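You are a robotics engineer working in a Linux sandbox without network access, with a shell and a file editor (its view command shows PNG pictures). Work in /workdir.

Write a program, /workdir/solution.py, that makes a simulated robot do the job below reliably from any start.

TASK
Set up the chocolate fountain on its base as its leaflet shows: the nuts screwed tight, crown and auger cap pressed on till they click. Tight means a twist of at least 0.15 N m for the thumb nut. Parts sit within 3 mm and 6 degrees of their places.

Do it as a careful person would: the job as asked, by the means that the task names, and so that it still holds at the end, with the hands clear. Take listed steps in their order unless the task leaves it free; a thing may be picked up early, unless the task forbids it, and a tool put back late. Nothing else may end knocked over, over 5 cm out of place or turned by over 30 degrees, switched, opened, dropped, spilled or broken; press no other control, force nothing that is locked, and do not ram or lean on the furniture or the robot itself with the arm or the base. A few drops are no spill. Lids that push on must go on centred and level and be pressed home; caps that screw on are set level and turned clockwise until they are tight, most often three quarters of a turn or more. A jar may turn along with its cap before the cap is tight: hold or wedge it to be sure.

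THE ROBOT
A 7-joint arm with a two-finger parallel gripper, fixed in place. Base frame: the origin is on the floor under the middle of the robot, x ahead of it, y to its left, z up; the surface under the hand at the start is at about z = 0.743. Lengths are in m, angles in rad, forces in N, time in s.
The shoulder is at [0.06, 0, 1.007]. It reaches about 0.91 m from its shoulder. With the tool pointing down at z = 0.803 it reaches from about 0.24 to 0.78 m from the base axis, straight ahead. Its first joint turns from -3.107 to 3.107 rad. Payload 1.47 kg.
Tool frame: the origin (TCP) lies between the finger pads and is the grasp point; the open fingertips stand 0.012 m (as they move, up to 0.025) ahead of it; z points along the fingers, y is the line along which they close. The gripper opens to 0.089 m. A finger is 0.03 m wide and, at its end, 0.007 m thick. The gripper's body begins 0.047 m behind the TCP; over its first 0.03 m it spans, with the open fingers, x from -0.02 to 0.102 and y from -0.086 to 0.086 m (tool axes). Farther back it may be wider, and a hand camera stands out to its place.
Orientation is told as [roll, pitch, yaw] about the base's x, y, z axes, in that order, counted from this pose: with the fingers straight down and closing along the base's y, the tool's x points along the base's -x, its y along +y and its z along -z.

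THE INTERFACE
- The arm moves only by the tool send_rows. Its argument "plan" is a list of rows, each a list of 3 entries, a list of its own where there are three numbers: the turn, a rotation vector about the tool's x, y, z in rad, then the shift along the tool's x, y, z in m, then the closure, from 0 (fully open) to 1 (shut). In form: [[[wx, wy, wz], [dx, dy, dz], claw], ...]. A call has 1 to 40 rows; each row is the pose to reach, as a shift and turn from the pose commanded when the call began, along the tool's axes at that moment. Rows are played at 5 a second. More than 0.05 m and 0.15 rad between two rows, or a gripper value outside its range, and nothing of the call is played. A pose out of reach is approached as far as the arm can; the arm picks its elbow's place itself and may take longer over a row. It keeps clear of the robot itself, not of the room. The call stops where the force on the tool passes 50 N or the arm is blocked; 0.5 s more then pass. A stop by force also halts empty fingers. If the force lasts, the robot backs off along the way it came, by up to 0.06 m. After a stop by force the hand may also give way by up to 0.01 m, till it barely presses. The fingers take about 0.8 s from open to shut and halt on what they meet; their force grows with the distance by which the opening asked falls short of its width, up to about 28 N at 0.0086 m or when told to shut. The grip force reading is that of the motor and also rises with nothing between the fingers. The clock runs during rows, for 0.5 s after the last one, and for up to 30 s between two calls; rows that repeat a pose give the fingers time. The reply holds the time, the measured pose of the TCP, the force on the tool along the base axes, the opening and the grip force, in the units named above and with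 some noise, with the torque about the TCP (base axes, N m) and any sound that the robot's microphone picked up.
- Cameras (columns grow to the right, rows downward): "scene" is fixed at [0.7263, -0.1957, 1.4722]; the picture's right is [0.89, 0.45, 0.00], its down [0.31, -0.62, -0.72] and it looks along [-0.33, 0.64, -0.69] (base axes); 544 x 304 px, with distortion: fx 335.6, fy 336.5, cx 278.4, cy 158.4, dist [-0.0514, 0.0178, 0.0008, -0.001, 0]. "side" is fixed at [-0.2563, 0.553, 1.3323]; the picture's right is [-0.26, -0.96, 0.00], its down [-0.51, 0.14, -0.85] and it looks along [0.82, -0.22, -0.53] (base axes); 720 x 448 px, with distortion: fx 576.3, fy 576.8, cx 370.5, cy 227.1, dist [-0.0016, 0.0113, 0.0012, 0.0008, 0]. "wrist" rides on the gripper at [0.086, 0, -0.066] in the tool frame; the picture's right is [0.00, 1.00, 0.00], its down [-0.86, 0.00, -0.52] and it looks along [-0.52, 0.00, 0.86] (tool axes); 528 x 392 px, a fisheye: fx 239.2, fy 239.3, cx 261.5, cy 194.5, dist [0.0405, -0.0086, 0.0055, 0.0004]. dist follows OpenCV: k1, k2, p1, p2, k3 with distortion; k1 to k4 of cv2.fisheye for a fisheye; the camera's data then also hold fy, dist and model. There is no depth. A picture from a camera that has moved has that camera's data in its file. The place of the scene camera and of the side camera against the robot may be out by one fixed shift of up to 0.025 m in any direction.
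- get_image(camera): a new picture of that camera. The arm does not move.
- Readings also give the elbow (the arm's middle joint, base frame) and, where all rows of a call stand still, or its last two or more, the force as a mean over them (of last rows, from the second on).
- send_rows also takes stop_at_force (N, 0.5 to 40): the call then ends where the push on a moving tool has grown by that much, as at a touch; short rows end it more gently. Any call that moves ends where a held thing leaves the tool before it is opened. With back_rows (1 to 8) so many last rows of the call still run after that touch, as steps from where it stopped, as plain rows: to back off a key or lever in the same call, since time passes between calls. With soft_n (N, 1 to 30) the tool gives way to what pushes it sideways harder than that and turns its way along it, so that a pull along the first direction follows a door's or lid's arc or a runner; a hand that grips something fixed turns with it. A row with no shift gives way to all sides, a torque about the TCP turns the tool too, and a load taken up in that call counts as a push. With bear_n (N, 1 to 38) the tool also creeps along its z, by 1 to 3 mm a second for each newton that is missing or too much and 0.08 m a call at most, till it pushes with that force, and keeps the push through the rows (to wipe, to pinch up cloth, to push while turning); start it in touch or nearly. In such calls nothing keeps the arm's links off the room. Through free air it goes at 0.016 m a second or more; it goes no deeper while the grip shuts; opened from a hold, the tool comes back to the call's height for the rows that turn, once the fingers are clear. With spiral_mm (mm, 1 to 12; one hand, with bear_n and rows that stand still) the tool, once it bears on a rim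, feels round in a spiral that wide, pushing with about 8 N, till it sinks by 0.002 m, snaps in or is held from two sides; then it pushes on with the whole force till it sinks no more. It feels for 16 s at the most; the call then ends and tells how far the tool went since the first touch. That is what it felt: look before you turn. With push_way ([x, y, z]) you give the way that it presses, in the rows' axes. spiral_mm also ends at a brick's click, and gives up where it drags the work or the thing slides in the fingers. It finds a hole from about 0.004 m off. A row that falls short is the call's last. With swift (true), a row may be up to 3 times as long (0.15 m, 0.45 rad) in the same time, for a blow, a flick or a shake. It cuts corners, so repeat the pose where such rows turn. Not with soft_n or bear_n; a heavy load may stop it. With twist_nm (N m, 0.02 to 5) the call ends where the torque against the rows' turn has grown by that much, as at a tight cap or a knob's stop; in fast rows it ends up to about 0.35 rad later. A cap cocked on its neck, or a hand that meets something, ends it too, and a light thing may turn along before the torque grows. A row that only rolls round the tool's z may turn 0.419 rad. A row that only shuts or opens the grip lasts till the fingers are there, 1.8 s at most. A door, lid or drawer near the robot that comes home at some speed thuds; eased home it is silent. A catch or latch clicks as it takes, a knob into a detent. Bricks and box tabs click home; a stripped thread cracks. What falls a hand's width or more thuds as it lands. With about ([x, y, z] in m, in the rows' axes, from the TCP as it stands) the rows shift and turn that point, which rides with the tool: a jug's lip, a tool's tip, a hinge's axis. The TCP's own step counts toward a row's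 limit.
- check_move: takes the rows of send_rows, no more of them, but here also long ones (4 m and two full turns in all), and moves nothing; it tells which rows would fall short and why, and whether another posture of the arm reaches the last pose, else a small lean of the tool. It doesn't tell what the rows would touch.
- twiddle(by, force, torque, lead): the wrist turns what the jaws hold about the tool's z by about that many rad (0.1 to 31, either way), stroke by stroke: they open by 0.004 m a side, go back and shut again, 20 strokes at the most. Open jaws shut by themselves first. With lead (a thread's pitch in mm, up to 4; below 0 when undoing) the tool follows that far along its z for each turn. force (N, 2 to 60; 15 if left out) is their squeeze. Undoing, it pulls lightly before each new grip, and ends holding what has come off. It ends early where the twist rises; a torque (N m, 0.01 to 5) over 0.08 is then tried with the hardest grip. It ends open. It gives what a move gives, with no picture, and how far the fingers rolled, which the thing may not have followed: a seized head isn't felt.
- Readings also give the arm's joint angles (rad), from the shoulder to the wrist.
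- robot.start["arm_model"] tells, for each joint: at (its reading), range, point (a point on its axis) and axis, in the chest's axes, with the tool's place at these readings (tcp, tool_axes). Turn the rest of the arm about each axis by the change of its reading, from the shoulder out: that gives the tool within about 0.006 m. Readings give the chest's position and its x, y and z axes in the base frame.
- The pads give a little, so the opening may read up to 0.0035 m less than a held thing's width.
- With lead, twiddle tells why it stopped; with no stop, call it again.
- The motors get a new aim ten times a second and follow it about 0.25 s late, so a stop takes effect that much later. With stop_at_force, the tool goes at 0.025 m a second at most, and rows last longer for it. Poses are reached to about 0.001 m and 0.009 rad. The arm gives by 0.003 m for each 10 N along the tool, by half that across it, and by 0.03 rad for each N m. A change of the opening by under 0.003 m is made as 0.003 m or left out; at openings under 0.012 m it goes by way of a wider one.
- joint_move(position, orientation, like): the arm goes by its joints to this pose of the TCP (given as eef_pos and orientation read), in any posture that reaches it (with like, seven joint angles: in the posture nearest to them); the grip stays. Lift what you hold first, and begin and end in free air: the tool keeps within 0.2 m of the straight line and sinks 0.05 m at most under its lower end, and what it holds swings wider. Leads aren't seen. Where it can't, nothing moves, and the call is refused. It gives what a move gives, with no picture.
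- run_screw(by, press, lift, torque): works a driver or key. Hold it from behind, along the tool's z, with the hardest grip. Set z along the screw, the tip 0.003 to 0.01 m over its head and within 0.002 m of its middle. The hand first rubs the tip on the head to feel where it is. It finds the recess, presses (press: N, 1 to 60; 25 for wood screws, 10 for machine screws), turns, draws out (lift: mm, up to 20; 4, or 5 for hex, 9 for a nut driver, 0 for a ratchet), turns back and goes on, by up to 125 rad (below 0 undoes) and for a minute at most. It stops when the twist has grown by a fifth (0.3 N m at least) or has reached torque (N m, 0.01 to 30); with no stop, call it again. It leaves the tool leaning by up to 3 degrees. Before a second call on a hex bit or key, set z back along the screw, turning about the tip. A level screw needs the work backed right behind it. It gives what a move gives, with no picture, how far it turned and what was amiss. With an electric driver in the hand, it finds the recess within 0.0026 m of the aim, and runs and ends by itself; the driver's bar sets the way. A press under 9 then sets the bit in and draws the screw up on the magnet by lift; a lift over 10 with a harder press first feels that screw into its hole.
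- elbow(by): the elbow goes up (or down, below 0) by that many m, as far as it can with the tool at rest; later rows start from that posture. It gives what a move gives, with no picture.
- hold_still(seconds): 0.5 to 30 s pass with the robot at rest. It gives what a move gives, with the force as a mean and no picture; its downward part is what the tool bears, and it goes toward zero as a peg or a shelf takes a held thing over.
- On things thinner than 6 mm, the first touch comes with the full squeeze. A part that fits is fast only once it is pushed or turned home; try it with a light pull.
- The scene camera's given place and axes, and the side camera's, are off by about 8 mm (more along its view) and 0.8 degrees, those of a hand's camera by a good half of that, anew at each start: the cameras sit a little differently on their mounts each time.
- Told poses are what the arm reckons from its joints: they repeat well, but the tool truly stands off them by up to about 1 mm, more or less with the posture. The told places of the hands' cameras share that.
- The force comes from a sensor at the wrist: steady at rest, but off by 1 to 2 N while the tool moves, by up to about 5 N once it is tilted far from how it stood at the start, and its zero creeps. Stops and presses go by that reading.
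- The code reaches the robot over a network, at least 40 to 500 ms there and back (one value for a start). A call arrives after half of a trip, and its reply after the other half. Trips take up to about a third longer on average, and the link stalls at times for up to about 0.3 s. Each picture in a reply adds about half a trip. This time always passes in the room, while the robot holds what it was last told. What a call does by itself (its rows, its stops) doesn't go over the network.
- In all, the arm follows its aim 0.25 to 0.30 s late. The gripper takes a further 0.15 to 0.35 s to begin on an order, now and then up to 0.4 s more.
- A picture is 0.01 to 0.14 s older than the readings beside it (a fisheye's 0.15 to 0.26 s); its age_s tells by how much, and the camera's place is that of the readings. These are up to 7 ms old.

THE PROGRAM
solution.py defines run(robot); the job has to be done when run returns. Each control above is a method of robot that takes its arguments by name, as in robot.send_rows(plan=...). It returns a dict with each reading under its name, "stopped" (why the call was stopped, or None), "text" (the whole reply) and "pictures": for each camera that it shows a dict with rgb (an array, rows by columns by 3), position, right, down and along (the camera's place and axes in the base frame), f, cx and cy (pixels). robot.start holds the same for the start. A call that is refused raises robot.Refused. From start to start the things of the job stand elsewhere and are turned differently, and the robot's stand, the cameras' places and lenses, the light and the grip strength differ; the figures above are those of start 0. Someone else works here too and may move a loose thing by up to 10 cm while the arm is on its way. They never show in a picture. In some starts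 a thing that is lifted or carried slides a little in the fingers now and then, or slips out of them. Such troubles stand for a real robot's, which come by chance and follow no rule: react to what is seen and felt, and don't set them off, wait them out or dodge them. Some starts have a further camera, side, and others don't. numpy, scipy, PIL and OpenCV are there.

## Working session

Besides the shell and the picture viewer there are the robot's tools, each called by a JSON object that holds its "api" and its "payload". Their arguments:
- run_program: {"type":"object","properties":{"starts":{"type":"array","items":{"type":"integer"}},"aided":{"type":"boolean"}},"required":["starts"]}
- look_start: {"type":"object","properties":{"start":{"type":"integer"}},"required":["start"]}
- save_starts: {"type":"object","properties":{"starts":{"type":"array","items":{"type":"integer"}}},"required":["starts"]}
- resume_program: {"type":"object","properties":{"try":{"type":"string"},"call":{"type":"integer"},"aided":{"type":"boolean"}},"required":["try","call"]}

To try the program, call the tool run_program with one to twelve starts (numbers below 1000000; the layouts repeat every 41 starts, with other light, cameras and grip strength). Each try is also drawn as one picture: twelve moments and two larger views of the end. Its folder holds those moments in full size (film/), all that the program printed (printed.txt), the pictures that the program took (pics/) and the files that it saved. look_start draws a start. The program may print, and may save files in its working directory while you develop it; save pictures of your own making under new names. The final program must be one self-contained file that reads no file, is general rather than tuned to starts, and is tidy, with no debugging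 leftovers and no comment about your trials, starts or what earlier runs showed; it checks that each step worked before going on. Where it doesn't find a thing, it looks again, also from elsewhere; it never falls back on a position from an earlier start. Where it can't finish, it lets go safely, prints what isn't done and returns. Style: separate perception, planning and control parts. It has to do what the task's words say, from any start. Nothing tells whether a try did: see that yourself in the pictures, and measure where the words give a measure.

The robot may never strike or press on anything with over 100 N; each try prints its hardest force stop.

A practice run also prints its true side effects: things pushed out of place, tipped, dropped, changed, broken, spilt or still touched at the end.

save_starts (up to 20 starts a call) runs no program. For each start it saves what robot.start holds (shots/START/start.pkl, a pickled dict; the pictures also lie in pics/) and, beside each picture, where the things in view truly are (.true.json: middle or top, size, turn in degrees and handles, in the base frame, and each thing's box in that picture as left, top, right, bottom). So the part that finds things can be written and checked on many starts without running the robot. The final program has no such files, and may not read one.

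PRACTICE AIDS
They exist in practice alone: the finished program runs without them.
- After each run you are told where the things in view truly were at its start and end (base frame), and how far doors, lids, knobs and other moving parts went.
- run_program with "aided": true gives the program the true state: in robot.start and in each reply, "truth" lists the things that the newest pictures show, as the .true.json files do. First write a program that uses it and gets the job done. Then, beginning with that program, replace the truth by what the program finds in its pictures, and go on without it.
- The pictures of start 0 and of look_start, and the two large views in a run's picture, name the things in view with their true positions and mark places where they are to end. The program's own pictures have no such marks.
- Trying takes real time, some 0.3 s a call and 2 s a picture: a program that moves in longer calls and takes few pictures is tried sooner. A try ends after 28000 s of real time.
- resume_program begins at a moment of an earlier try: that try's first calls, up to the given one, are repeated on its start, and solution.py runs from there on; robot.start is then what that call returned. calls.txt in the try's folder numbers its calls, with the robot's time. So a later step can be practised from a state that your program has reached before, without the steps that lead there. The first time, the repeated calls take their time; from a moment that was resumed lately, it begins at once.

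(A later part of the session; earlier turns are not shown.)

```bash
cd /workdir && cat dev/src/42_planner.py
```

```text
def hand_points(width, spacing):
    """Points on the edges of the hand's boxes and on their forward faces."""
    points = []
    for low, high in hand_boxes(width):
        gap = spacing if high[2] > -0.05 else 1.6 * spacing
        ticks = [np.linspace(a, b, int((b - a) / gap) + 2) for a, b in zip(low, high)]
        grid = np.stack(np.meshgrid(*ticks), -1).reshape(-1, 3)
        points.append(grid[(np.isclose(grid, low) | np.isclose(grid, high)).any(1)])
    return np.concatenate(points)


def part_points(shape):
    """Points round a part's outline and on its underside."""
    heights = np.linspace(shape.bottom, shape.top, int((shape.top - shape.bottom) / 0.02) + 2)
    radii = np.arange(0, shape.radius + MM, MM)
    points = [circle(radius, shape.bottom)[0][::4] for radius in np.arange(4 * MM, shape.radius - 5 * MM, 12 * MM)]
    for height in heights:
        inside = radii[shape.distance(np.outer(radii, [1, 0, 0]) + height * UP) <= 1.5 * MM]
        points.append(circle(inside.max(initial=0), height)[0][::4])
    return np.concatenate(points)


def righting_lean(axis):
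    """The tool's lean at which a direction in the tool frame points up."""
    return np.arctan2(axis[0], -axis[2])


class Grip:
    """How a part is held between the pads, which lie along its axis. Lengths are in mm.

    `foot` is the height on the part at which the fingertips end, `wall` the radius of a wall
    that is pinched instead of the whole part, and `leans` the tool's angles to the part's axis.
    """

    def __init__(self, width, foot, leans, squeeze=0.0, wall=0.0, across=None, lift=40, release=9):
        self.width, self.foot, self.squeeze, self.wall, self.lift = MM * np.array([width, foot, squeeze, wall, lift])
        self.leans, self.across = DEG * np.array(leans), across
        self.opening, self.release = self.width + 13 * MM, self.width + release * MM

    def variants(self, leans=None):
        """Tool poses in the part's frame, the preferred first."""
        for lean in self.leans if leans is None else leans:
            across = MM * (self.across or -18 * np.clip(lean / (52 * DEG), -1, 1))
            dip = (16 * MM + across * np.sign(lean)) * np.sin(abs(lean))
            axes = attitude(0, lean)
            for side in sorted({-self.wall, self.wall}):
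                yield Pose([0, side, self.foot + dip] - axes @ [across, 0, tip_reach(self.width)], axes)

    def holds(self, width):
        return max(self.width - 5 * MM, EMPTY) < width < self.width + 2.5 * MM

    def centred(self, in_hand):
        """A part's pose in the tool frame, after the pads have squared and centred it."""
        axis = in_hand.axis
        squared = in_hand.turned(np.cross(axis, unit(axis * [1, 0, 1])), in_hand @ (self.foot * UP))
        return squared.shifted([0, self.wall * np.sign(squared.p[1]) - squared.p[1], 0])


GRIPS = {
    SEAL: Grip(22, 1.8, [0, 12, -12, -24, 24], squeeze=18.5),
    AUGER: Grip(26, 104, [15, 31, 0, 45, -15], lift=60),
    TOWER: Grip(34, 137, [31, 15, 45, 0, 55]),
    NUT: Grip(21.5, 2.2, [-20], across=-5, release=6.5),
    SCREEN: Grip(3, 13.5, [45, 53], wall=68, release=7),
    TIERS[0]: Grip(55.5, 17.5, [55, 62]),
    TIERS[1]: Grip(51, 17.5, [55, 45, 62]),
    TIERS[2]: Grip(46.5, 17.5, [45, 55, 35]),
    TIERS[3]: Grip(42, 17.5, [35, 45, 25, 55]),
    CROWN: Grip(56, 8, [25, 10, 40, 0, -15]),
    CAP: Grip(25.5, 15.5, [25, 10, 40, 0, -15]),
}
HEADINGS = np.arange(0, 360, 10) * DEG
LEANS = (-30 * DEG, 65 * DEG)  # between these the hand clears the table
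SPARE_LEANS = DEG * np.array([0, 15, -10, 30, -28, 42, 55])  # for parts that are hemmed in
RIM_OPENING = 19 * MM
ARM_STRETCH = 10 * MM  # how far the arm gives before the base starts to slide
PRESS_OPENING = 12.5 * MM
UPRIGHT_REACH = 0.657  # how far from the shoulder the hand can stand upright over the fountain
PIN_TOP = 172  # mm over the bowl's floor: the top of the seated auger


class Seat:
    """Where a part belongs on the base. Lengths are in mm over the bowl's floor.

    `stops` are the heights at which the part halts on its way down, to be aimed, and `slack`
    is how much too high it may be let go. It fits again after a turn by `period`, and the arm
    needs `leeway` to turn it either way.
    """

    def __init__(self, base, shape, height, stops, slack=4, stud=None, period=0.0, leeway=0.0):
        self.base, self.shape, self.stud, self.period, self.leeway = base, shape, stud, period, leeway
        self.slack = slack * MM
        self.heights = MM * (np.array(stops) - height)
        self.place = Pose(height * MM * UP)
        if stud is not None:
            self.place = upright([0, 0, 0], stud) @ self.place.shifted([STUD_CIRCLE * MM, 0, 0])

    @property
    def pose(self):
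        return self.base.pose @ self.place

    def turn(self, angle):
        self.place = self.place @ upright([0, 0, 0], angle)

    def holds(self, thing):
        offset, tolerance = thing.pose.p - self.pose.p, {AUGER: 4, NUT: 3}.get(self.shape, 2.3) * MM
        return norm(level(offset)) < 2.5 * MM and abs(offset[2]) < tolerance and thing.pose.tilt < 5 * DEG

    def is_under(self, thing):
        """Whether a part has been seen on this seat, if not right down on it."""
        return thing.share > 0.3 and norm(level(thing.pose.p - self.pose.p)) < 4 * MM


class Planner:
    """Chooses poses and ways that the arm can take and that touch nothing."""

    def __init__(self, kinematics, scene):
        self.kinematics, self.scene = kinematics, scene

    def room(self, joints, points, ignore=()):
        """For each posture: the room that points on the tool, and the arm's links, have to the
        parts and the table, and to the surroundings."""
        p, R, axes, hinges = self.kinematics.forward(joints)
        links = np.stack([p - back * R[:, :, 2] for back in (0.2, 0.25)]
                         + [hinges[:, 4] - back * axes[:, 4] for back in (0, 0.07, 0.14, 0.21)]
                         + [hinges[:, 5] + side * axes[:, 5] for side in (-0.03, 0.03)], 1)
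        cloud = np.concatenate([p[:, None] + points @ R.transpose(0, 2, 1), links], 1)
        radii = np.r_[np.zeros(len(points)), np.full(links.shape[1], 0.045)]
        to_parts = self.scene.distance(cloud, ignore)
        to_parts[:, len(points):] += np.where(to_parts[:, len(points):] > 0.055, 1, 0)
        return (to_parts - radii).min(1), (self.scene.surroundings(cloud) - radii + (radii > 0) * 0.02).min(1)

    def costs(self, tools, width, rises=(), ignore=(), margin=1.5 * MM):
        """How bad each tool pose is, with the poses straight above it; and its joint angles."""
        joints, cost = self.kinematics.inverse(tools)
        above = joints
        for rise in rises:
            below = above
            above, more = self.kinematics.inverse([tool.shifted(rise * UP) for tool in tools], below)
            cost += np.where(np.abs(above - below).max(1) < 1.0, more / len(rises), np.inf)
        able = np.flatnonzero(np.isfinite(cost))
        if len(able):
            to_parts, to_surroundings = self.room(joints[able], hand_points(width, 7 * MM), ignore)
            cost[able] += np.where(to_parts > margin, np.clip(1 - (to_parts - margin) / 0.012, 0, None) ** 2 * 2, np.inf)
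            cost[able] += np.clip(1 - to_surroundings / 0.015, 0, None) ** 2
        return cost, joints

    def best(self, tools, width, rises=(), ignore=(), extra=0.0, margin=1.5 * MM):
        """The index of the best tool pose."""
        cost = self.costs(tools, width, rises, ignore, margin)[0] + extra
        if not np.isfinite(cost.min()):
            raise Trouble("the hand cannot get there")
        return cost.argmin()

    def viewpoint(self, target, distance, slant, heading=None, ignore=()):
        """A tool pose from which the camera sees a point, looking `slant` off the vertical."""
        outward = self.kinematics.outward(target)
        tools, extra = [], []
        for turn, change, back in itertools.product(np.arange(-165, 180, 15) * DEG, np.arange(-2, 3) * 9 * DEG, (1, 1.3)):
            sight = np.sin(slant + change) * direction(outward + turn) - np.cos(slant + change) * UP
            eye = target - back * distance * sight
            if any(other.hides(eye, target[None])[0] for other in self.scene.others(*ignore)
                   if norm(np.cross(sight, other.pose.p - eye)) < 0.2):
                continue
            axes = attitude(outward + turn, slant + change + CAMERA_PITCH - 12 * DEG)
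            tools.append(Pose(eye - axes @ CAMERA_MOUNT.p, axes))
            wanted = 0.3 * turn ** 2 if heading is None else 2 * wrap(outward + turn - heading) ** 2
            extra.append(wanted + (change / (15 * DEG)) ** 2 + 5 * (back - 1))
        if not tools:
            raise Trouble("the place is hidden")
        return tools[self.best(tools, FULL_OPENING, extra=np.array(extra), margin=15 * MM)]

    def _placing_costs(self, seat, tool_on_part, turns, thing, margin):
        """How bad it is to put a part down turned by each angle."""
        width = GRIPS[seat.shape].release
        rises = np.linspace(0, seat.heights[0], 3)[1:]
        return np.mean([self.costs([pose @ tool_on_part for pose in spun(seat.pose, turns + leeway)],
                                   width, rises, [thing], margin)[0]
                        for leeway in sorted({-seat.leeway, 0.0, seat.leeway})], 0)

    def _swing_costs(self, picks, places):
        """How bad it is to turn the hand between each tool pose of one list and each of another."""
        before, after = (np.array([wrap(heading_of(tool.R[:, 1]) + np.pi / 2 - self.kinematics.outward(tool.p))
                                   for tool in tools]) for tools in (picks, places))
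        return (0.1 + 0.5 * np.sin(picks[0].tilt)) * np.abs(before[:, None] - after)

    def _picking_costs(self, thing, tools, near, unlike):
        """How bad each tool pose on a loose part is, also for the camera's sight on the way down."""
        grip = GRIPS[thing.shape]
        cost = self.costs(tools, grip.opening, [grip.lift, grip.lift + 0.03], [thing])[0]
        eyes = np.array([tool @ CAMERA_MOUNT.p for tool in tools])
        spots = thing.pose @ circle(*thing.shape.marks[0])[0]
        close = [other for other in self.scene.others(thing) if norm(level(other.pose.p - thing.pose.p)) < 0.2]
        for spot, rise in itertools.product(spots[::len(spots) // 3 + 1], (0.025, grip.lift + 0.03)):
            cost += 1.5 * np.any([other.hides(spot, eyes + rise * UP) for other in close], 0)
        if near:
            cost += [3 * near.gap(tool)[1] + 20 * near.gap(tool)[0] for tool in tools]
        for tried in unlike:
            cost += [2 * np.exp(-norm(np.divide(tried.gap(tool), (0.03, 25 * DEG))) ** 2) for tool in tools]
        return cost

    def grasp(self, thing, seat=None, near=None, unlike=()):
        """The tool's pose on a loose part; if possible one in which it can also be put on its seat.

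        A grasp is preferred that is like the pose `near`, and not like those in `unlike`.
        """
        if thing.toppled:
            return self._grasp_toppled(thing, near, unlike)
        grip = GRIPS[thing.shape]
        period = seat.period if seat and seat.period else HEADINGS[1]
        matching = np.where(np.abs(wrap(HEADINGS[:, None] - HEADINGS, period)) < DEG, 0, np.inf)
        least, tool = np.inf, None
        for handicap, leans in ((0, grip.leans), (20, SPARE_LEANS)):
            for rank, variant in enumerate(grip.variants(leans) if least > handicap else ()):
                picks = [pose @ variant for pose in spun(thing.pose, HEADINGS)]
                cost = self._picking_costs(thing, picks, near, unlike) + handicap + 0.15 * rank
                if seat and cost.min() < least:
                    swings = self._swing_costs(picks, [pose @ variant for pose in spun(seat.pose, HEADINGS)])
                    placing = self._placing_costs(seat, variant, HEADINGS, thing, -0.5 * MM)
                    cost += np.minimum((matching + swings + placing).min(1), 50)
                if cost.min() < least:
                    least, tool = cost.min(), picks[cost.argmin()]
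        if not tool:
            raise Trouble(f"the hand cannot get at the {thing.shape.name}")
        return tool

    def can_take(self, thing):
        try:
            self.grasp(thing)
        except Trouble:
            return False
        return True

    def first_to_take(self, things):
        """One of the things that the hand can get at, else a neighbour that hems the first one in."""
        for thing in filter(self.can_take, things):
            return thing
        loose = self.scene.loose
        near = [other for other in loose if other not in things and norm(other.pose.p - things[0].pose.p) < 0.2]
        options = []
        for other in filter(self.can_take, near):
            self.scene.loose = [thing for thing in loose if thing is not other]
            gap = norm(other.pose.p - things[0].pose.p) - other.shape.radius - 0.3 * other.shape.top
            options.append((not self.can_take(things[0]), other.shape is AUGER, gap, other))
            self.scene.loose = loose
        return min(options, key=lambda option: option[:3])[3] if options else things[0]

    def _grasp_toppled(self, thing, near, unlike):
        """The tool's pose across a toppled part, such that leaning the hand stands it up best."""
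        grip, pose = GRIPS[thing.shape], thing.pose
        waist = pose @ ((11 * MM if thing.shape is NUT else thing.shape.middle[2]) * UP)
        height = waist[2] - thing.middle[2] + thing.shape.depth(pose.tilt) - 1.5 * MM
        headings = heading_of(pose.axis) + (HEADINGS if pose.tilt > 165 * DEG else DEG * np.array([0, 15, 165, 180, 195, 345]))
        tools, extra = [], []
        for heading, lean, across in itertools.product(headings, DEG * np.array([-20, -10, 0, 15, 30]), MM * np.array([-8, 0, 7])):
            def corner_dip(lean):
                return 16 * MM * abs(np.sin(lean)) + across * np.sin(lean)

            axes, deep = attitude(heading, lean), min((height - corner_dip(lean)) / np.cos(lean), 9 * MM)
            if deep > 1 * MM:
                axis = pose.axis @ axes
                end = np.clip(righting_lean(axis), *LEANS)
                tools.append(Pose(waist - axes @ [across, 0, tip_reach(grip.width) - deep], axes))
                extra.append(abs(righting_lean(axis) - end) / (10 * DEG) + (corner_dip(end) - deep) / (6 * MM)
                             + 8 * abs(axis[1]))
        cost = self._picking_costs(thing, tools, near, unlike) + extra if tools else [np.inf]
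        if not np.isfinite(np.min(cost)):
            raise Trouble(f"the hand cannot get at the toppled {thing.shape.name}")
        return tools[np.argmin(cost)]

    def turn_for(self, seat, in_hand, thing):
        """By how much to turn a seat, so that the arm can put the held part on it; None if it cannot."""
        turns, tool = np.arange(0, 2 * np.pi - DEG, seat.period or HEADINGS[1]), in_hand.inverse()
        cost = self._placing_costs(seat, tool, turns, thing, -3.5 * MM)
        cost += self._swing_costs([thing.pose @ tool], [pose @ tool for pose in spun(seat.pose, turns)])[0]
        return turns[cost.argmin()] if np.isfinite(cost.min()) else None

    def parking(self, thing, in_hand):
        """A tool pose that stands the held part on a roomy spot of the mat, as upright as may be."""
        x, y = np.meshgrid(np.arange(-0.24, 0.25, 0.015), np.arange(-0.14, 0.15, 0.015))
        spots = self.scene.mat @ np.c_[x.ravel(), y.ravel(), 0 * x.ravel()]
        room = np.min([norm(level(spots - other.middle)) - other.shape.radius for other in self.scene.things], 0)
        room = np.minimum(room - thing.shape.radius, 0.05) - 0.03 * np.abs(norm(level(spots - self.kinematics.shoulder)) - 0.48)
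        order = [k for k in np.argsort(-room)[:20] if room[k] > 0]
        if not order:
            raise Trouble(f"there is no room for the {thing.shape.name}")
        width, axes = GRIPS[thing.shape].release, attitude(0, np.clip(righting_lean(in_hand.axis), *LEANS))
        lowest = (np.r_[hand_points(width, 14 * MM), in_hand @ part_points(thing.shape)] @ axes[2]).min()
        tool = Pose(-level(axes @ (in_hand @ thing.shape.middle)) - lowest * UP, axes)
        tools = [upright(spots[k], heading) @ tool for k in order for heading in HEADINGS[::2]]
        return tools[self.best(tools, width, [0.04], extra=np.repeat(-100 * room[order], len(HEADINGS[::2])))]

    def fingertips_over(self, point, in_funnel=False):
        """A tool pose, as upright as may be, with the fingertips a little over a point.

        A leaning hand stands off, so that its push still goes through the point.
        """
        tools, extra = [], []
        for lean, heading in itertools.product(DEG * np.array([0, 1.5, 3, 5, 10, 15]), HEADINGS):
            axes, off = attitude(heading, lean), 14 * MM * lean if in_funnel else 12 * MM * bool(lean)
            tools.append(Pose(point + 8 * MM * UP - axes @ [-off, 0, tip_reach(PRESS_OPENING)], axes))
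            extra.append(lean / DEG)
        return tools[self.best(tools, PRESS_OPENING, extra=np.array(extra), margin=-5 * MM)]

    def stroke(self, stud):
        """The first and last heading between which the hand can turn a nut on a stud."""
        grip, headings = GRIPS[NUT], np.arange(52, -53, -4) * DEG
        tools = [pose @ next(grip.variants()) for pose in spun(stud, headings)]
        cost, joints = self.costs(tools, grip.release, [0.025], self.scene.things)
        first, best = 0, (0.0, 0.0)
        for last in range(len(headings)):
            if not np.isfinite(cost[last]):
                first = last + 1
            elif np.abs(joints[last] - joints[max(last - 1, first)]).max() > 0.4:
                first = last
            elif headings[first] - headings[last] > best[0] - best[1]:
                best = (headings[first], headings[last])
        return best

    def rim_path(self, angle, place):
        """Tool poses that pinch the bowl's rim and draw the base round and to a place.

        The turn is cut short if need be. Also gives the pose in which the base will end.
        """
        slope, options = 47.5 * DEG, []
        for heading, side in itertools.product(HEADINGS, (-1, 1)):
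            out = direction(heading)
            along, across = -np.cos(slope) * out - np.sin(slope) * UP, side * np.cross(UP, out)
            pinch = Pose(92 * MM * out + 20.5 * MM * UP - 5 * MM * along, np.c_[across, np.cross(along, across), along])
            stations = self._base_stations(out, angle, place)
            clear = pinch.shifted(-0.04 * along)
            stretch = ARM_STRETCH * unit(stations[-1].p - stations[0].p) * (abs(angle) < 15 * DEG)
            tools = [stations[0] @ clear] + [station @ pinch for station in stations[:-1]]
            tools += [stations[-1].shifted(stretch) @ pinch, stations[-1] @ clear]
            crowded = any(norm(level(thing.pose.p - station.p)) < 0.07 + thing.shape.radius
                          for thing in self.scene.loose for station in stations)
            options.append((tools, stations[-1], (norm(level(stations[-1].p - place)) / 0.02) ** 2 + 20 * crowded))
        cost, joints = self.costs([tool for option in options for tool in option[0]], RIM_OPENING, [0.03], self.scene.built)
        smooth = np.abs(np.diff(joints.reshape(len(options), -1, 7), axis=1)).max((1, 2)) < 0.8
        cost = np.where(smooth, cost.reshape(len(options), -1).mean(1), np.inf) + [option[2] for option in options]
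        if cost.min() > 8 and abs(angle) > 25 * DEG:
            return self.rim_path(0.75 * angle, place)
        if not np.isfinite(cost.min()):
            raise Trouble("the base cannot be turned")
        return options[cost.argmin()][:2]

    def _base_stations(self, out, angle, place):
        """Poses of the base as it is drawn by the rim at `out`: it slides, turns, and slides again.

        Drawn sideways, it turns about a point on its other side; drawn in or out, it only slides.
        """
        base, pivot = self.scene.base.pose, -35 * MM * out
        turned = base.turned(angle * UP, base @ pivot)
        ways = np.array([base.R @ out, turned.R @ out])
        slides = np.clip(np.linalg.solve(ways @ ways.T + 0.15 * np.eye(2), ways @ (place - turned.p)), -0.03, 0.03)
        slid = base.shifted(slides[0] * ways[0])
        stations = [base] + [slid.turned(part * UP, slid @ pivot) for part in np.linspace(0, angle, 6)]
        return stations + [stations[-1].shifted(slides[1] * ways[1])]

    def resting_pose(self, tool, turn):
        """A high pose near the robot, that far round it from the tool."""
        joints = np.array([[self.kinematics.outward(tool.p) + turn, -0.2, 0, 1.6, 0, 1.35, 0]])
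        p, R = self.kinematics.forward(joints)[:2]
        return Pose(p[0], R[0]), joints[0]

    def route(self, start, start_joints, goal, width, held=None):
        """Poses from start to goal: straight up, over by the joints, and straight down."""
        points = hand_points(width, 14 * MM)
        if held:
            points = np.r_[points, start.inverse() @ (held.pose @ part_points(held.shape))]
        goal_joints, cost = self.kinematics.inverse([goal])
        if not np.isfinite(cost[0]):
            raise Trouble("the hand cannot get there")
        rises = [0, 0.02, 0.05, 0.09, 0.14, 0.19, 0.24, 0.30, 0.36]
        ups = self._column(start, self.kinematics.plain(start, start_joints), rises)
        downs = self._column(goal, goal_joints[0], rises)
        ends = np.minimum(*self.room(np.array([ups[0], downs[0]]), points))
        best = (-np.inf, None)
        pairs = sorted(itertools.product(range(len(ups)), range(len(downs))),
                       key=lambda pair: max(start.p[2] + rises[pair[0]], goal.p[2] + rises[pair[1]]) + 0.004 * sum(pair))
        for detour, (a, b) in itertools.product((None, self._arch, self._retreat), pairs):
            path = self._between([ups[a]] + ([detour(ups[a], downs[b])] if detour else []) + [downs[b]])
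            path, tilt = self._kept_upright(path, held.pose.axis @ start.R) if held else (path, 0.0)
            places = self.kinematics.forward(path)[0]
            needed = np.minimum(0.022, np.minimum(
                ends[0] - 2 * MM + 0.5 * norm(places - start.p), ends[1] - 2 * MM + 0.5 * norm(places - goal.p)))
            spare = min((np.minimum(*self.room(path, points)) - needed).min(), 0.0)
            if spare > -0.012 and spare - 0.02 * tilt > best[0]:
                best = (spare - 0.02 * tilt, (a, b, path))
            if best[0] == 0:
                break
        if best[1] is None:
            raise Trouble("there is no free way")
        a, b, path = best[1]
        over = [Pose(p, R) for p, R in zip(*self.kinematics.forward(path)[:2])]
        corners = [start] + 2 * [start.shifted(rises[a] * UP)] + over[1:-1] + [goal.shifted(rises[b] * UP), goal]
        return [pose for here, there in itertools.pairwise(corners) for pose in line(here, there, 0.045, 0.14)]

    def _column(self, tool, joints, rises):
        """Postures for a pose and those above it, as far up as the arm reaches."""
        column = [joints]
        for rise in rises[1:]:
            joints, cost = self.kinematics.inverse([tool.shifted(rise * UP)], column[-1])
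            if not np.isfinite(cost[0]):
                break
            column.append(joints[0])
        return column

    def _kept_upright(self, path, axis):
        """Bends a path, so that a held part tilts little more on the way than at the ends.

        Where the arm cannot do that, the path stays. Also gives the tilt that is then too much.
        """
        p, R = self.kinematics.forward(path)[:2]
        tilts = np.arccos(np.clip((R @ axis)[:, 2], -1, 1))
        excess = np.clip(tilts - max(tilts[0], tilts[-1]) - 8 * DEG, 0, None)
        if not excess.any():
            return path, 0.0
        righted = rotation(excess[:, None] * unit(np.cross(R @ axis, UP))) @ R
        joints, cost = self.kinematics.inverse([Pose(*pose) for pose in zip(p, righted)], path)
        if np.isfinite(cost[excess > 0]).all() and np.abs(np.diff(joints, axis=0)).max() < 0.5:
            return joints, 0.0
        return path, excess.max()

    def _arch(self, a, b):
        """A posture half way between two others, a little higher than both and nearer to the robot."""
        middle = (a + b) / 2
        p, R = self.kinematics.forward(np.array([middle, a, b]))[:2]
        top = p[0] + (p[1:, 2].max() + 0.02 - p[0, 2]) * UP - 0.05 * direction(self.kinematics.outward(p[0]))
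        joints, cost = self.kinematics.inverse([Pose(top, R[0])], middle)
        return joints[0] if np.isfinite(cost[0]) else middle

    @staticmethod
    def _retreat(a, b):
        """A high posture near the robot, half way between two others."""
        middle = (a + b) / 2
        return np.array([middle[0], -0.3, 0, 1.65, 0, 1.3, middle[6]])

    def _between(self, stations):
        path = [stations[0]]
        for a, b in itertools.pairwise(stations):
            p, R = self.kinematics.forward(np.linspace(a, b, 9))[:2]
            gaps = np.array([Pose(p[k], R[k]).gap(Pose(p[k + 1], R[k + 1])) for k in range(8)])
            path += list(np.linspace(a, b, int(8 * (gaps / [0.04, 0.125]).max()) + 2)[1:])
```

```bash
cd /workdir && cat dev/src/60_worker.py
```

```text
SURVEY_ROUNDS = [
    ([(-0.2, -0.09), (0, -0.09), (0.2, -0.09), (0.2, 0.1), (0, 0.1), (-0.2, 0.1)], 8 * DEG),
    ([(-0.3, 0), (-0.1, -0.15), (-0.1, 0.12), (0.1, 0.12), (0.1, -0.15), (0.3, 0)], 22 * DEG),
]
SEARCH = np.r_[np.zeros((1, 3)), 1.1 * MM * direction(DEG * np.array([0, 120, 240, 60, 180, 300])),
               2 * MM * direction(DEG * np.array([30, 150, 270, 90, 210, 330]))]


class Worker:
    """The robot's skills: to travel, look, pick up, put down and press, always checking by eye."""

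    def __init__(self, robot):
        self.arm = Arm(robot)
        self.scene = Scene()
        self.planner = Planner(self.arm.kinematics, self.scene)
        self.mount = CAMERA_MOUNT
        self.calibrated = False
        self.held = None
        self.in_hand = None  # the held part's pose in the tool frame
        self.grasps = []  # those tried since the last part was fitted
        self.vain_surveys = 0  # those that left a part unfound; each next one looks from elsewhere
        self.sightings = 0  # how many views the fountain's turn rests on

    # -- moving

    def held_pose(self):
        return self.arm.pose @ self.in_hand

    def travel(self, goal, width=None):
        """Goes to a pose by a free way. Empty fingers take the given opening on the way."""
        arm = self.arm
        if not self.held and abs(arm.joints[2]) > 1.5:
            self.untangle()
        if width is not None:
            arm.claw = arm.claw_for(width)
        for _ in range(3):
            arm.raise_elbow()
            if self.held:
                self.held.pose = self.held_pose()
            poses = self.planner.route(arm.aim, arm.joints, goal, max(arm.width, width or 0), self.held)
            if arm.reach(goal, poses):
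                return arm.raise_elbow()
            self.check_load()
            self.untangle()
        raise Trouble(f"the arm does not get there: {arm.stopped}")

    def check_load(self):
        if self.held and (self.arm.dropped or self.arm.width < EMPTY):
            self.arm.dropped = False
            raise Trouble(f"the {self.held.shape.name} left the fingers")

    def untangle(self, turn=0.0):
        """Rises into free air and takes a plain posture there, turned aside if so asked."""
        arm = self.arm
        self.rise(max(0.02, TABLE_Z + 0.38 - arm.pose.p[2]))
        goal, joints = self.planner.resting_pose(arm.pose, turn)
        for elbow in (0, 0.7, -0.7):
            if arm.swing(goal, joints + [0, 0, elbow, 0, 0, 0, 0]):
                return

    def rise(self, height):
        self.arm.move(self.arm.aim.shifted(height * UP), 0.015)

    # -- looking

    def look(self):
        self.arm.rest()
        if self.held:
            self.held.pose = self.held_pose()
        view = View(self.arm.picture(), self.arm.pose, self.arm.width, self.mount)
        self.watch_tall_parts(view)
        return view

    def watch_tall_parts(self, view):
        """Notices if a tall loose part has been moved. Until the next survey it may stand anywhere."""
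        scene = self.scene
        for thing in scene.loose:
            tall = thing.shape.top > 0.1 and norm(level(thing.pose.p - scene.base.pose.p)) > 0.02
            if tall and not scene.stale and is_gone(thing, view, self.in_the_way(thing)):
                scene.beware_of([AUGER, TOWER])
                scene.stale = True

    def look_at(self, point, distance, slant, heading=None, ignore=()):
        self.travel(self.planner.viewpoint(point, distance, slant, heading, ignore), None if self.held else FULL_OPENING)
        return self.look()

    def look_round(self, point, distance, slant, turns, ignore=()):
        """Views of a point from several sides, as far as the hand gets there."""
        for turn in turns:
            try:
                yield self.look_at(point, distance, slant, self.arm.kinematics.outward(point) + turn, ignore)
            except Trouble:
                self.check_load()

    def in_the_way(self, *things):
        """All that may hide the given things."""
        return self.scene.others(*things) + ([self.held] if self.held and self.held not in things else [])

    def find_mat(self):
        """Finds the mat in the first pictures, else in further ones with the arm elsewhere."""
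        pictures = list(self.arm.robot.start["pictures"].values())
        for turn in (0.0, 0.6, -1.2):
            if turn:
                self.untangle(turn)
                pictures += [self.arm.picture(camera) for camera in ("scene", "wrist")]
            mat = find_mat([Picture(data) for data in pictures])
            if mat:
                away = mat.R[:, 1] @ (mat.p - self.arm.kinematics.shoulder) > 0
                return mat if away else mat @ upright([0, 0, 0], np.pi)
        raise Trouble("the mat with the parts is not in sight")

    def survey(self, wanted):
        """Finds the base and the wanted loose parts anew, with further views while some are missing."""
        scene, views = self.scene, []
        scene.mat, scene.loose, scene.stale = scene.mat or self.find_mat(), [], False
        scene.beware_of(wanted)
        aside = 0.04 * direction(2.4 * self.vain_surveys) * bool(self.vain_surveys)
        for spots, slant in SURVEY_ROUNDS:
            for spot in spots:
                with contextlib.suppress(Trouble):
                    views.append(self.look_at(scene.mat @ [*spot, 0] + aside, 0.32, slant))
            if len(views) < 2:
                continue
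            if not self.calibrated:
                self.mount = calibrate(views, CAMERA_MOUNT, [4 * MM, 4 * MM, 10 * MM] + [0.012] * 3)[0]
                scene.mat_colour = colour_of_mat(scene.mat, views)
            if not self.find_fountain(views):
                continue
            if not self.calibrated:
                self.mount = calibrate(views, self.mount, [1 * MM] * 3 + [0.007] * 3, [scene.base])[0]
                self.calibrated = True
            scene.loose = detect(wanted, views, scene.top_view(views), scene.built)
            fallen = [shape for shape in scene.missing(wanted) if shape in SMALL]
            scene.loose += detect(fallen, views, scene.bowl_view(views), scene.built[1:], [scene.base])
            if not scene.missing(wanted):
                break
        self.vain_surveys += bool(scene.missing(wanted))
        if not scene.built:
            raise Trouble("the base is not to be found")
        scene.beware_of(scene.missing(wanted))

    def find_fountain(self, views):
        """Looks for the base, with all that is on it, where it was and anywhere else."""
        scene, self.sightings = self.scene, 3
        found = detect([BASE], views, scene.top_view(views), [])
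        if not scene.built:
            scene.built = found
            return bool(found)
        before, results = scene.base.pose, []
        for place in [before.p] + [base.pose.p for base in found]:
            carry(scene.built, before.shifted(level(place - before.p)))
            share = fit_fountain(scene.built, nearest_views(views, place), self.in_the_way(*scene.built), 6 * MM, 55 * DEG)
            results.append((share, scene.base.pose))
        share, pose = max(results, key=lambda result: result[0])
        carry(scene.built, pose if share > 0.25 else before)
        return share > 0.25

    def refind_fountain(self):
        views = []
        for view in self.look_round(self.scene.base.pose.p, 0.33, 22 * DEG, DEG * np.array([-45, 45, 0, 90, -90]),
                                    self.scene.built):
            views.append(view)
            if len(views) > 1 and self.find_fountain(views):
                return
        raise Trouble("the base is not to be found")

    def check_fountain(self, views, ignore=()):
        """Fits the fountain to fresh views, so that it is known as the hand now stands.

        One view shows its turn only roughly, so that is taken as a mean.
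        """
        scene = self.scene
        before = scene.base.pose
        others = [thing for thing in self.in_the_way(*scene.built) if thing not in ignore]
        if fit_fountain(scene.built, views, others) < 0.2:
            carry(scene.built, before)
            return False
        self.sightings = min(self.sightings + 1, 6)
        turn = wrap(scene.base.pose.yaw - before.yaw) / self.sightings
        carry(scene.built, upright(scene.base.pose.p, before.yaw + turn))
        fit(scene.built, views, others, [1 * MM, 1 * MM, 0.3 * MM, 0, 0, 0], rounds=2, tries=200)
        return True

    def check_held(self):
        """Takes a picture and fits the held part in it."""
        view = self.look()
        self.check_load()
        if fit_held(self.held, view) < 0.2 or not GRIPS[self.held.shape].holds(self.arm.width):
            raise Trouble(f"the {self.held.shape.name} is not seen square between the fingers")
        self.in_hand = view.tool.inverse() @ self.held.pose
        return view

    # -- handling

    def come_down(self, tool, width):
        """Goes down to a pose among the tall loose parts by touch, since they may have been moved."""
        tops = [thing.pose.p[2] + thing.shape.top for thing in self.scene.loose if norm(thing.pose.p - tool.p) < 0.35]
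        drop = max(tops, default=0) + 0.025 - tool.p[2]
        if drop > 0.02 and np.isfinite(self.arm.kinematics.inverse([tool.shifted(drop * UP)])[1][0]):
            self.travel(tool.shifted(drop * UP), width)
            if self.arm.advance(-drop * UP, 5, 5 * MM):
                raise Trouble("the hand met something on its way down")

    def approach(self, thing, seat):
        """Looks twice on the way down to a loose part; gives the tool's pose on it."""
        scene, grip = self.scene, GRIPS[thing.shape]
        tool, views = self.planner.grasp(thing, seat, unlike=self.grasps), []
        self.grasps.append(tool)
        self.come_down(tool.shifted((grip.lift + 0.03) * UP), grip.opening)
        for height in (grip.lift + 0.03, 0.025):
            self.travel(tool.shifted(height * UP), grip.opening)
            view = self.look()
            if scene.stale:
                raise Trouble("a tall part is no longer where it was")
            if view.shows(thing, scene.others(thing)):
                views.append(view)
                if not refit(thing, views, scene.others(thing), scene.mat_colour):
                    raise Trouble(f"the {thing.shape.name} is no longer where it was")
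                tool = self.planner.grasp(thing, seat, near=tool)
        self.travel(tool.shifted(0.025 * UP))
        return tool

    def close_on(self, grip):
        """Shuts the fingers and tells whether they hold. On a soft part they take time to settle."""
        arm, unloaded = self.arm, self.arm.force
        arm.dropped = False
        if not arm.open(grip.squeeze) and not arm.dropped:
            return False
        if grip.squeeze:
            arm.rest(3.0)
        return norm(arm.force - unloaded) < 12 and grip.holds(arm.width)

    def pick(self, thing, seat):
        """Grips a loose part and lifts it a little."""
        arm, scene, grip = self.arm, self.scene, GRIPS[thing.shape]
        tool = self.approach(thing, seat)
        if arm.advance(tool.p - arm.pose.p, step=5 * MM) and arm.pose.p[2] > tool.p[2] + 2 * MM:
            raise Trouble(f"the fingers met something on their way to the {thing.shape.name}")
        if not self.close_on(grip):
            arm.open(grip.opening)
            raise Trouble(f"the fingers did not close well on the {thing.shape.name}")
        scene.loose.remove(thing)
        self.held, self.in_hand = thing, grip.centred(arm.pose.inverse() @ thing.pose)
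        arm.dropped = False
        if not arm.move(arm.aim.shifted(grip.lift * UP), 0.008):
            raise Trouble(f"the {thing.shape.name} did not come up: {arm.stopped}")
        self.check_held()

    def hover(self, pose):
        """Brings the held part to a pose close by."""
        if not self.arm.reach(pose @ self.in_hand.inverse()):
            raise Trouble(f"the {self.held.shape.name} cannot be held over its place")

    def aim_at(self, seat, height):
        """Sets the held part that high over its seat, as both are seen in one picture."""
        for _ in range(3):
            self.hover(seat.pose.shifted(height * UP))
            before, view = self.in_hand, self.check_held()
            if np.greater(before.gap(self.in_hand), (10 * MM, 10 * DEG)).any():
                raise Trouble(f"the {self.held.shape.name} has slid in the fingers")
            if not self.check_fountain([view]):
                raise Trouble("the fountain is not seen where it was")
            distance, angle = self.held.pose.gap(seat.pose.shifted(height * UP))
            if distance < 1.5 * MM and angle < 2 * DEG:
                break
        self.hover(seat.pose.shifted(height * UP))

    def bring(self, seat):
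        """Carries the held part over its seat and aims it at each stop on the way down."""
        self.travel(seat.pose.shifted(seat.heights[0] * UP) @ self.in_hand.inverse())
        for height in seat.heights:
            self.lower_to(seat, height)
            self.aim_at(seat, height)

    def height_over(self, seat):
        return self.held_pose().p[2] - seat.pose.p[2]

    def lower_to(self, seat, height, slack=2 * MM, turns=(0.0,)):
        """Lowers the held part. Where it catches too high, it tries other turns and places."""
        if self.height_over(seat) < height + 1 * MM:
            return
        for offset, turn in itertools.product(SEARCH, turns):
            if offset.any() or turn:
                self.rise(3 * MM)
                self.hover((seat.pose @ upright(offset, turn)).shifted(self.height_over(seat) * UP))
            self.arm.advance((height - self.height_over(seat)) * UP)
            self.check_load()
            if self.height_over(seat) < height + slack:
                return seat.turn(turn)
        raise Trouble(f"the {self.held.shape.name} does not go down")

    def release(self, rise=0.03):
        """Lets go of the held part and draws the hand up."""
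        thing = self.held
        thing.pose, self.held = self.held_pose(), None
        self.scene.loose.append(thing)
        self.arm.open(GRIPS[thing.shape].release)
        if rise:
            self.rise(rise)
        return thing

    def lift_clear(self):
        """Draws the held part up off the fountain."""
        pose, base = self.held_pose(), self.scene.base.pose
        on_axis = norm(level(pose.p - base.p)) < 0.02 and len(self.scene.built) > 1
        self.rise(max(base.p[2] + (PIN_TOP + 8 if on_axis else 35) * MM - pose.p[2], 0.01))

    def put_down(self):
        """Stands the held part on a free spot of the mat."""
        tool = self.planner.parking(self.held, self.in_hand)
        self.travel(tool.shifted(0.02 * UP))
        self.arm.advance(-0.035 * UP, step=2 * MM)
        self.release(GRIPS[self.held.shape].lift)

    def press(self, point, limit, done, in_funnel=False):
        """Presses on a point from above with the fingertips."""
        self.travel(self.planner.fingertips_over(point, in_funnel), PRESS_OPENING)
        return self.arm.press(limit, done)

    def fingertip_height(self):
        tool = self.arm.pose
        return (tool @ [0, 0, tip_reach(self.arm.width)])[2] - 14 * MM * abs(tool.R[2, 0])

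    def sits(self, thing, seat):
        """Looks whether a part sits on its seat, from where the hand is and then from elsewhere."""
        views, top = [], seat.pose @ (thing.shape.top * UP)
        further = self.look_round(top, 0.2, 55 * DEG, (-50 * DEG, 50 * DEG), [thing] if thing.shape is NUT else self.scene.things)
        for view in itertools.chain([self.look()], further):
            views.append(view)
            self.check_fountain([view], [thing])
            if fit_seated(thing, seat.pose, views, self.in_the_way(thing)) > 0.25 and seat.holds(thing):
                return True
        return False
```

```bash
cd /workdir && cat dev/src/70_job.py
```

```text
# ======================================================================================
# The job
# ======================================================================================

LEAFLET = [SEAL, AUGER, TOWER, NUT, NUT, NUT, SCREEN, *TIERS, CROWN, CAP]
TIER_HEIGHTS = [36.3, 65.5, 93.3, 119.5]  # mm over the bowl's floor
MOST_SETBACKS = 10
THREAD_PITCH = 1 * MM
TIGHT = 0.17  # N m, a little over what the task asks for
LEAST_STROKE = 38 * DEG


class NutDriver:
    """Turns a nut on a stud clockwise with the fingers, stroke by stroke."""

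    def __init__(self, arm, nut, stud, stroke):
        self.arm, self.nut, self.stud = arm, nut, stud
        self.first, self.last = stroke
        self.height = np.clip(nut.pose.p[2] - stud.p[2], 0, 6.5 * MM)
        self.grip = GRIPS[NUT]

    def tool(self, heading, sunk=0.0):
        return self.stud @ upright(max(self.height - sunk, 0) * UP, heading) @ next(self.grip.variants())

    @property
    def heading(self):
        return wrap(heading_of(self.stud.R.T @ self.arm.aim.R[:, 1]) + np.pi / 2)

    def arc(self, end, step):
        """Tool poses from the present heading to another; clockwise, they follow the thread."""
        start = self.heading
        return [self.tool(heading, max(start - heading, 0) / (2 * np.pi) * THREAD_PITCH)
                for heading in np.linspace(start, end, int(abs(end - start) / step) + 2)[1:]]

    def go_back(self, shut):
        """Lets go of the nut, goes back to the start of the stroke, and may take it anew."""
        arm, opened = self.arm, self.arm.claw_for(self.grip.release)
        poses = [arm.aim] + self.arc(self.first, 20 * DEG) + [self.tool(self.first)] * 3
        if not arm.play(poses, [opened] * (len(poses) - 1) + [1.0 if shut else opened], swift=True):
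            raise Trouble(f"the hand was stopped at a thumb nut: {arm.stopped}")
        if shut and not self.grip.holds(arm.width):
            raise Trouble("the thumb nut is not on its stud")

    def drive(self):
        arm, unloaded, turned = self.arm, self.arm.force, 0.0
        due = 2 * np.pi * (self.height / THREAD_PITCH + 1.5)
        while turned < due + 4 * np.pi:
            self.go_back(shut=True)
            arm.give_way(unloaded)
            poses = self.arc(self.last, 8 * DEG)
            free = arm.play(poses + poses[-1:], twist_nm=0.2)
            if free:
                arm.give_way(unloaded)
            angle = max(self.first - self.heading, 0)
            turned += max(angle, 20 * DEG)
            self.height = max(self.height - angle / (2 * np.pi) * THREAD_PITCH, 0)
            self.nut.pose = self.stud.shifted(self.height * UP)
            if (not free or turned > due) and self.tighten():
                arm.open(self.grip.release)
                arm.play(self.arc((self.first + self.last) / 2, 7 * DEG))
                return
        raise Trouble("a thumb nut does not get tight")

    def tighten(self):
        """Turns on in small steps and measures the twist; tells whether the nut bore enough."""
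        arm = self.arm
        self.go_back(shut=False)
        arm.rest(1.0)
        unloaded, twists = arm.twist_about(self.stud.p), []
        arm.open(0)
        for pose in self.arc(max(self.last, self.first - 36 * DEG), 3 * DEG):
            arm.play([pose] * 3)
            twists.append(arm.twist_about(self.stud.p) - unloaded)
            if sum(twists[-3:]) / 3 > 1.35 * TIGHT or arm.stopped:
                break
        return sum(sorted(twists)[-3:]) / 3 >= TIGHT


class Job(Worker):
    """The leaflet's steps: each part is fetched, put on its seat, made fast and checked."""

    def __init__(self, robot):
        super().__init__(robot)
        self.left = list(LEAFLET)
        self.open_studs = list(STUD_HEADINGS)
        self.home = None  # where the base stood before it was turned
        self.seat = None  # of the part in work
        self.placed = None  # that part, once it has been let go on its seat
        self.clicks = 0  # how many had been heard before it was put on
        self.setbacks = 0  # how often it has gone wrong

    def run(self):
        while self.left:
            try:
                if self.setbacks:
                    self.recover(afresh=self.setbacks % 2 == 0)
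                self.fit_next()
                self.setbacks = 0
            except Trouble as trouble:
                self.setbacks += 1
                if self.setbacks > MOST_SETBACKS:
                    raise
                print(f"Once more: {trouble}.")

    def fit_next(self):
        shape, scene = self.left[0], self.scene
        if not self.placed and not self.held and (scene.stale or not scene.find(shape)):
            self.survey(self.left)
            self.placed = self.seat and self.fallen_onto(self.seat)
        if not self.placed:
            self.seat = self.seat_for(shape)
            if self.held and not self.suits(self.seat):
                self.put_down()
            if not self.held:
                self.fetch(self.seat)
            self.put_on(self.seat)
        thing, seat = self.placed, self.seat
        self.make_fast(thing, seat)
        if not self.sits(thing, seat):
            raise Trouble(f"the {shape.name} does not sit right")
        thing.pose, self.placed, self.seat, self.grasps = seat.pose, None, None, []
        scene.loose.remove(thing)
        scene.built.append(thing)
        self.left.pop(0)
        if shape is NUT:
            self.open_studs.remove(seat.stud)

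    # -- after a setback

    def recover(self, afresh):
        """Gets the hand free and looks again. With `afresh`, the part is taken anew."""
        scene = self.scene
        self.arm.rest(1.0)
        if self.held and self.arm.width > EMPTY:
            self.lift_clear()
            seen = self.still_holds()
            self.refind_fountain()
            if afresh or not seen:
                self.put_down()
            if not seen:
                scene.loose = []
            return
        self.held = None
        self.arm.open(self.arm.width + 6 * MM)
        self.rise(0.06)
        if self.placed:
            self.refind_fountain()
            if self.sits(self.placed, self.seat) or self.seat.is_under(self.placed):
                if afresh and self.placed.shape is not NUT and not self.seat.holds(self.placed):
                    self.placed = None
                return
        self.placed, scene.loose = None, []

    def fallen_onto(self, seat):
        """The part for a seat, if it has ended up there after all."""
        scene = self.scene
        if seat.shape in scene.missing(self.left):
            thing = Thing(seat.shape, seat.pose)
            scene.loose.append(thing)
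            if not self.sits(thing, seat) and not seat.is_under(thing):
                scene.loose.remove(thing)
        return next((thing for thing in scene.find(seat.shape) if seat.is_under(thing) and not thing.toppled), None)

    def withdraw(self):
        """Sets down what the hand still holds, and takes the hand clear."""
        if self.held:
            with contextlib.suppress(Trouble):
                self.lift_clear()
                self.put_down()
        if self.held:
            self.arm.advance(-0.4 * UP)
        self.arm.open(self.arm.width + 6 * MM)
        self.rise(0.08)

    def still_holds(self):
        try:
            self.check_held()
        except Trouble:
            return False
        return True

    # -- putting a part on

    def seat_for(self, shape):
        base = self.scene.base
        if shape is SEAL:
            return Seat(base, shape, 0, [30], slack=13)
        if shape is AUGER:
            return Seat(base, shape, 10, [30], leeway=42 * DEG)
        if shape is TOWER:
            return Seat(base, shape, -0.5, [PIN_TOP + 8, 25], period=shape.period)
        if shape is NUT:
            return self.nut_seat(self.reachable_stud())
        if shape is SCREEN:
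            if self.home:
                self.turn_base_back()
                self.home = None
            return Seat(base, shape, 0, [PIN_TOP + 14, 30])
        if shape in TIERS:
            return Seat(base, shape, TIER_HEIGHTS[TIERS.index(shape)], [PIN_TOP + 8])
        return Seat(base, shape, 149 if shape is CROWN else 157.3, [PIN_TOP + 6], slack=5)

    def fetch(self, seat):
        """Takes the part for a seat.

        What hems it in is set aside first, and so is the part itself till it can be gripped as it has to be.
        """
        for _ in range(5):
            things = self.scene.find(seat.shape)
            if not things:
                raise Trouble(f"the {seat.shape.name} is not to be found")
            thing = self.planner.first_to_take(things)
            toppled = thing.toppled
            self.pick(thing, seat if thing in things and seat.shape is not NUT else None)
            if norm(level(thing.pose.p - seat.base.pose.p)) < BASE.radius:
                self.lift_clear()
            if self.suits(seat):
                return
            self.put_down()
            if toppled or thing.toppled or self.scene.stale:
                self.survey(self.left)
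        raise Trouble(f"the {seat.shape.name} cannot be gripped as it has to be")

    def suits(self, seat):
        """Whether the hand holds the part for a seat, and so that it can put it on."""
        if self.held.shape is not seat.shape or self.held.toppled:
            return False
        if seat.shape is NUT:
            lean_off = righting_lean(self.in_hand.axis) - GRIPS[NUT].leans[0]
            return abs(lean_off) < 7 * DEG and self.arm.width < GRIPS[NUT].width + 1 * MM
        return self.planner.turn_for(seat, self.in_hand, self.held) is not None

    def put_on(self, seat):
        """Lowers the held part onto its seat and lets go."""
        self.clicks = self.arm.clicks
        if seat.shape is NUT:
            return self.start_nut(seat)
        seat.turn(self.planner.turn_for(seat, self.in_hand, self.held))
        self.bring(seat)
        if seat.shape is AUGER:
            self.feel_square(seat)
        self.lower_to(seat, -2 * MM, seat.slack + 2 * MM, DEG * np.array([0, 2, -2] if seat.shape is TOWER else [0]))
        self.placed = self.release()

    def feel_square(self, seat):
        """Turns the auger till it sinks onto the shaft's square, and on to the middle of its play."""
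        arm, axis = self.arm, seat.pose.p
        self.lower_to(seat, 3 * MM, 10 * MM)
        arm.move(arm.aim.shifted(-2.5 * MM * UP))
        for angle in (-48 * DEG, 100 * DEG):
            if arm.turn_to_stop(axis, angle, 0.12):
                break
        first = arm.pose
        if not arm.turn_to_stop(axis, -np.sign(angle) * 35 * DEG, 0.12):
            raise Trouble("the auger does not take the shaft")
        arm.move(arm.aim.toward(first, 0.5), turn=3 * DEG)
        seat.turn(wrap(self.held_pose().yaw - seat.pose.yaw))

    def make_fast(self, thing, seat):
        if thing.shape is SEAL:
            self.press_seal(seat)
        elif thing.shape is NUT:
            self.screw_down(thing, seat)
        elif thing.shape is CROWN:
            self.click_on(thing, seat, 17 * MM)
        elif thing.shape is CAP:
            self.click_on(thing, seat, CAP.top + 2 * MM)

    def press_seal(self, seat):
        """Pushes the seal down its shaft. Where it jams, it is eased and pushed anew a little elsewhere."""
        top = seat.pose @ (SEAL.top * UP)
        for k, limit in enumerate((22, 25, 28)):
            point = top + 13 * MM * UP + SEARCH[(3 * self.setbacks + k) % 7]
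            if self.press(point, limit + self.setbacks, lambda: self.fingertip_height() < top[2] + 0.2 * MM):
                break
        self.rise(0.03)
        self.arm.open(0.04)

    def click_on(self, thing, seat, height):
        """Presses a part down, with the fingertips that high on it, till it clicks.

        After a setback the fingertips are set a little elsewhere.
        """
        if self.arm.clicks > self.clicks:
            return
        self.check_fountain([self.look()], [thing])
        thing.pose = seat.pose
        self.press(seat.pose @ (height * UP + SEARCH[self.setbacks]), 43, lambda: self.arm.clicks > self.clicks,
                   in_funnel=thing.shape is CROWN)
        self.rise(0.025)
        self.arm.open(0.07)
        if self.arm.clicks == self.clicks:
            raise Trouble(f"the {thing.shape.name} did not click")

    # -- the nuts

    def nut_seat(self, stud):
        return Seat(self.scene.base, NUT, 4, [23], stud=stud)

    def stroke_at(self, pose):
        first, last = self.planner.stroke(pose)
        return first - last

    def start_nut(self, seat):
        """Sets the held nut on its stud and turns it a little, so that the thread takes."""
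        arm = self.arm
        first, last = self.planner.stroke(seat.pose)
        seat.turn((first + last) / 2 - heading_of(self.in_hand.inverse().R[:, 1]) - np.pi / 2)
        self.bring(seat)
        self.lower_to(seat, 4 * MM, 4.5 * MM)
        arm.turn_to_stop(seat.pose.p, (last - first) / 2, 0.2)
        self.placed = self.release(rise=0)

    def screw_down(self, nut, seat):
        stud = self.nut_seat(seat.stud).pose.shifted(level(nut.pose.p - seat.pose.p))
        if self.stroke_at(stud) < 12 * DEG:
            raise Trouble("the hand has no room to turn a thumb nut")
        driver = NutDriver(self.arm, nut, stud, self.planner.stroke(stud))
        middle = driver.tool((driver.first + driver.last) / 2)
        if self.arm.pose.p[2] > middle.p[2] + 0.01:
            self.travel(middle.shifted(0.025 * UP), driver.grip.release)
            if self.arm.advance(-0.025 * UP):
                raise Trouble("the fingers met something on their way to a thumb nut")
        driver.drive()
        self.rise(0.025)

    def reachable_stud(self):
        """A stud without a nut at which the hand has room to turn. The base is turned if need be."""
        for attempt in range(4):
            stud = max(self.open_studs, key=lambda stud: self.stroke_at(self.nut_seat(stud).pose))
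            pose, base = self.nut_seat(stud).pose, self.scene.base.pose
            if self.stroke_at(pose) >= LEAST_STROKE:
                return stud
            self.home = self.home or base
            place = self.home.p - 0.025 * direction(self.arm.kinematics.outward(base.p))
            trusts = (0.3, 1) if attempt else (1,)  # how much of the slide toward the robot is counted on
            for trust, angle in itertools.product(trusts, sorted(np.arange(-100, 101, 10) * DEG, key=abs)):
                moved = pose.turned(angle * UP, base.p).shifted(trust * (place - base.p))
                if self.stroke_at(moved) > 1.4 * LEAST_STROKE:
                    self.turn_base(angle, place)
                    break
        raise Trouble("a stud is out of reach")

    def turn_base(self, angle, place):
        """Pinches the bowl's rim and draws the base round; it lags a little behind the fingers."""
        arm = self.arm
        if self.held:
            self.put_down()
        (before, *tools, after), end = self.planner.rim_path(angle + 3.5 * DEG * np.sign(angle), place)
        self.travel(before, RIM_OPENING)
        if arm.advance(tools[0].p - before.p, 5, 5 * MM):
            arm.move(before)
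            raise Trouble("the fingers met something at the bowl's rim")
        arm.open(0)
        if arm.width > EMPTY:
            arm.play([pose for a, b in itertools.pairwise(tools) for pose in line(a, b, 5 * MM, 2.5 * DEG)] + tools[-1:])
            carry(self.scene.built, end)
        arm.open(RIM_OPENING)
        arm.move(arm.aim.shifted(-0.04 * arm.aim.axis), 0.01)
        self.refind_fountain()

    def turn_base_back(self):
        """Brings the base back home, or as much nearer as the hand needs to stand upright over it."""
        home, shoulder = self.home, self.arm.kinematics.shoulder
        outward = level(home.p - shoulder)
        nearer = np.clip(norm(outward) - UPRIGHT_REACH, 0, 0.028)
        for _ in range(4):
            base = self.scene.base.pose
            angle = wrap(home.yaw - base.yaw)
            too_far = norm(level(base.p - shoulder)) > max(norm(outward) - nearer, UPRIGHT_REACH) + 0.01
            if abs(angle) < 15 * DEG and norm(home.p - base.p) < max(0.03, nearer + 0.012) and not too_far:
                return
            self.turn_base(angle, home.p - nearer * unit(outward))


def run(robot):
    job = Job(robot)
    try:
        job.run()
    except Trouble as trouble:
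        print(f"Stopped: {trouble}. Not done: {', '.join(shape.name for shape in job.left)}.")
    with contextlib.suppress(Trouble):
        job.withdraw()
```

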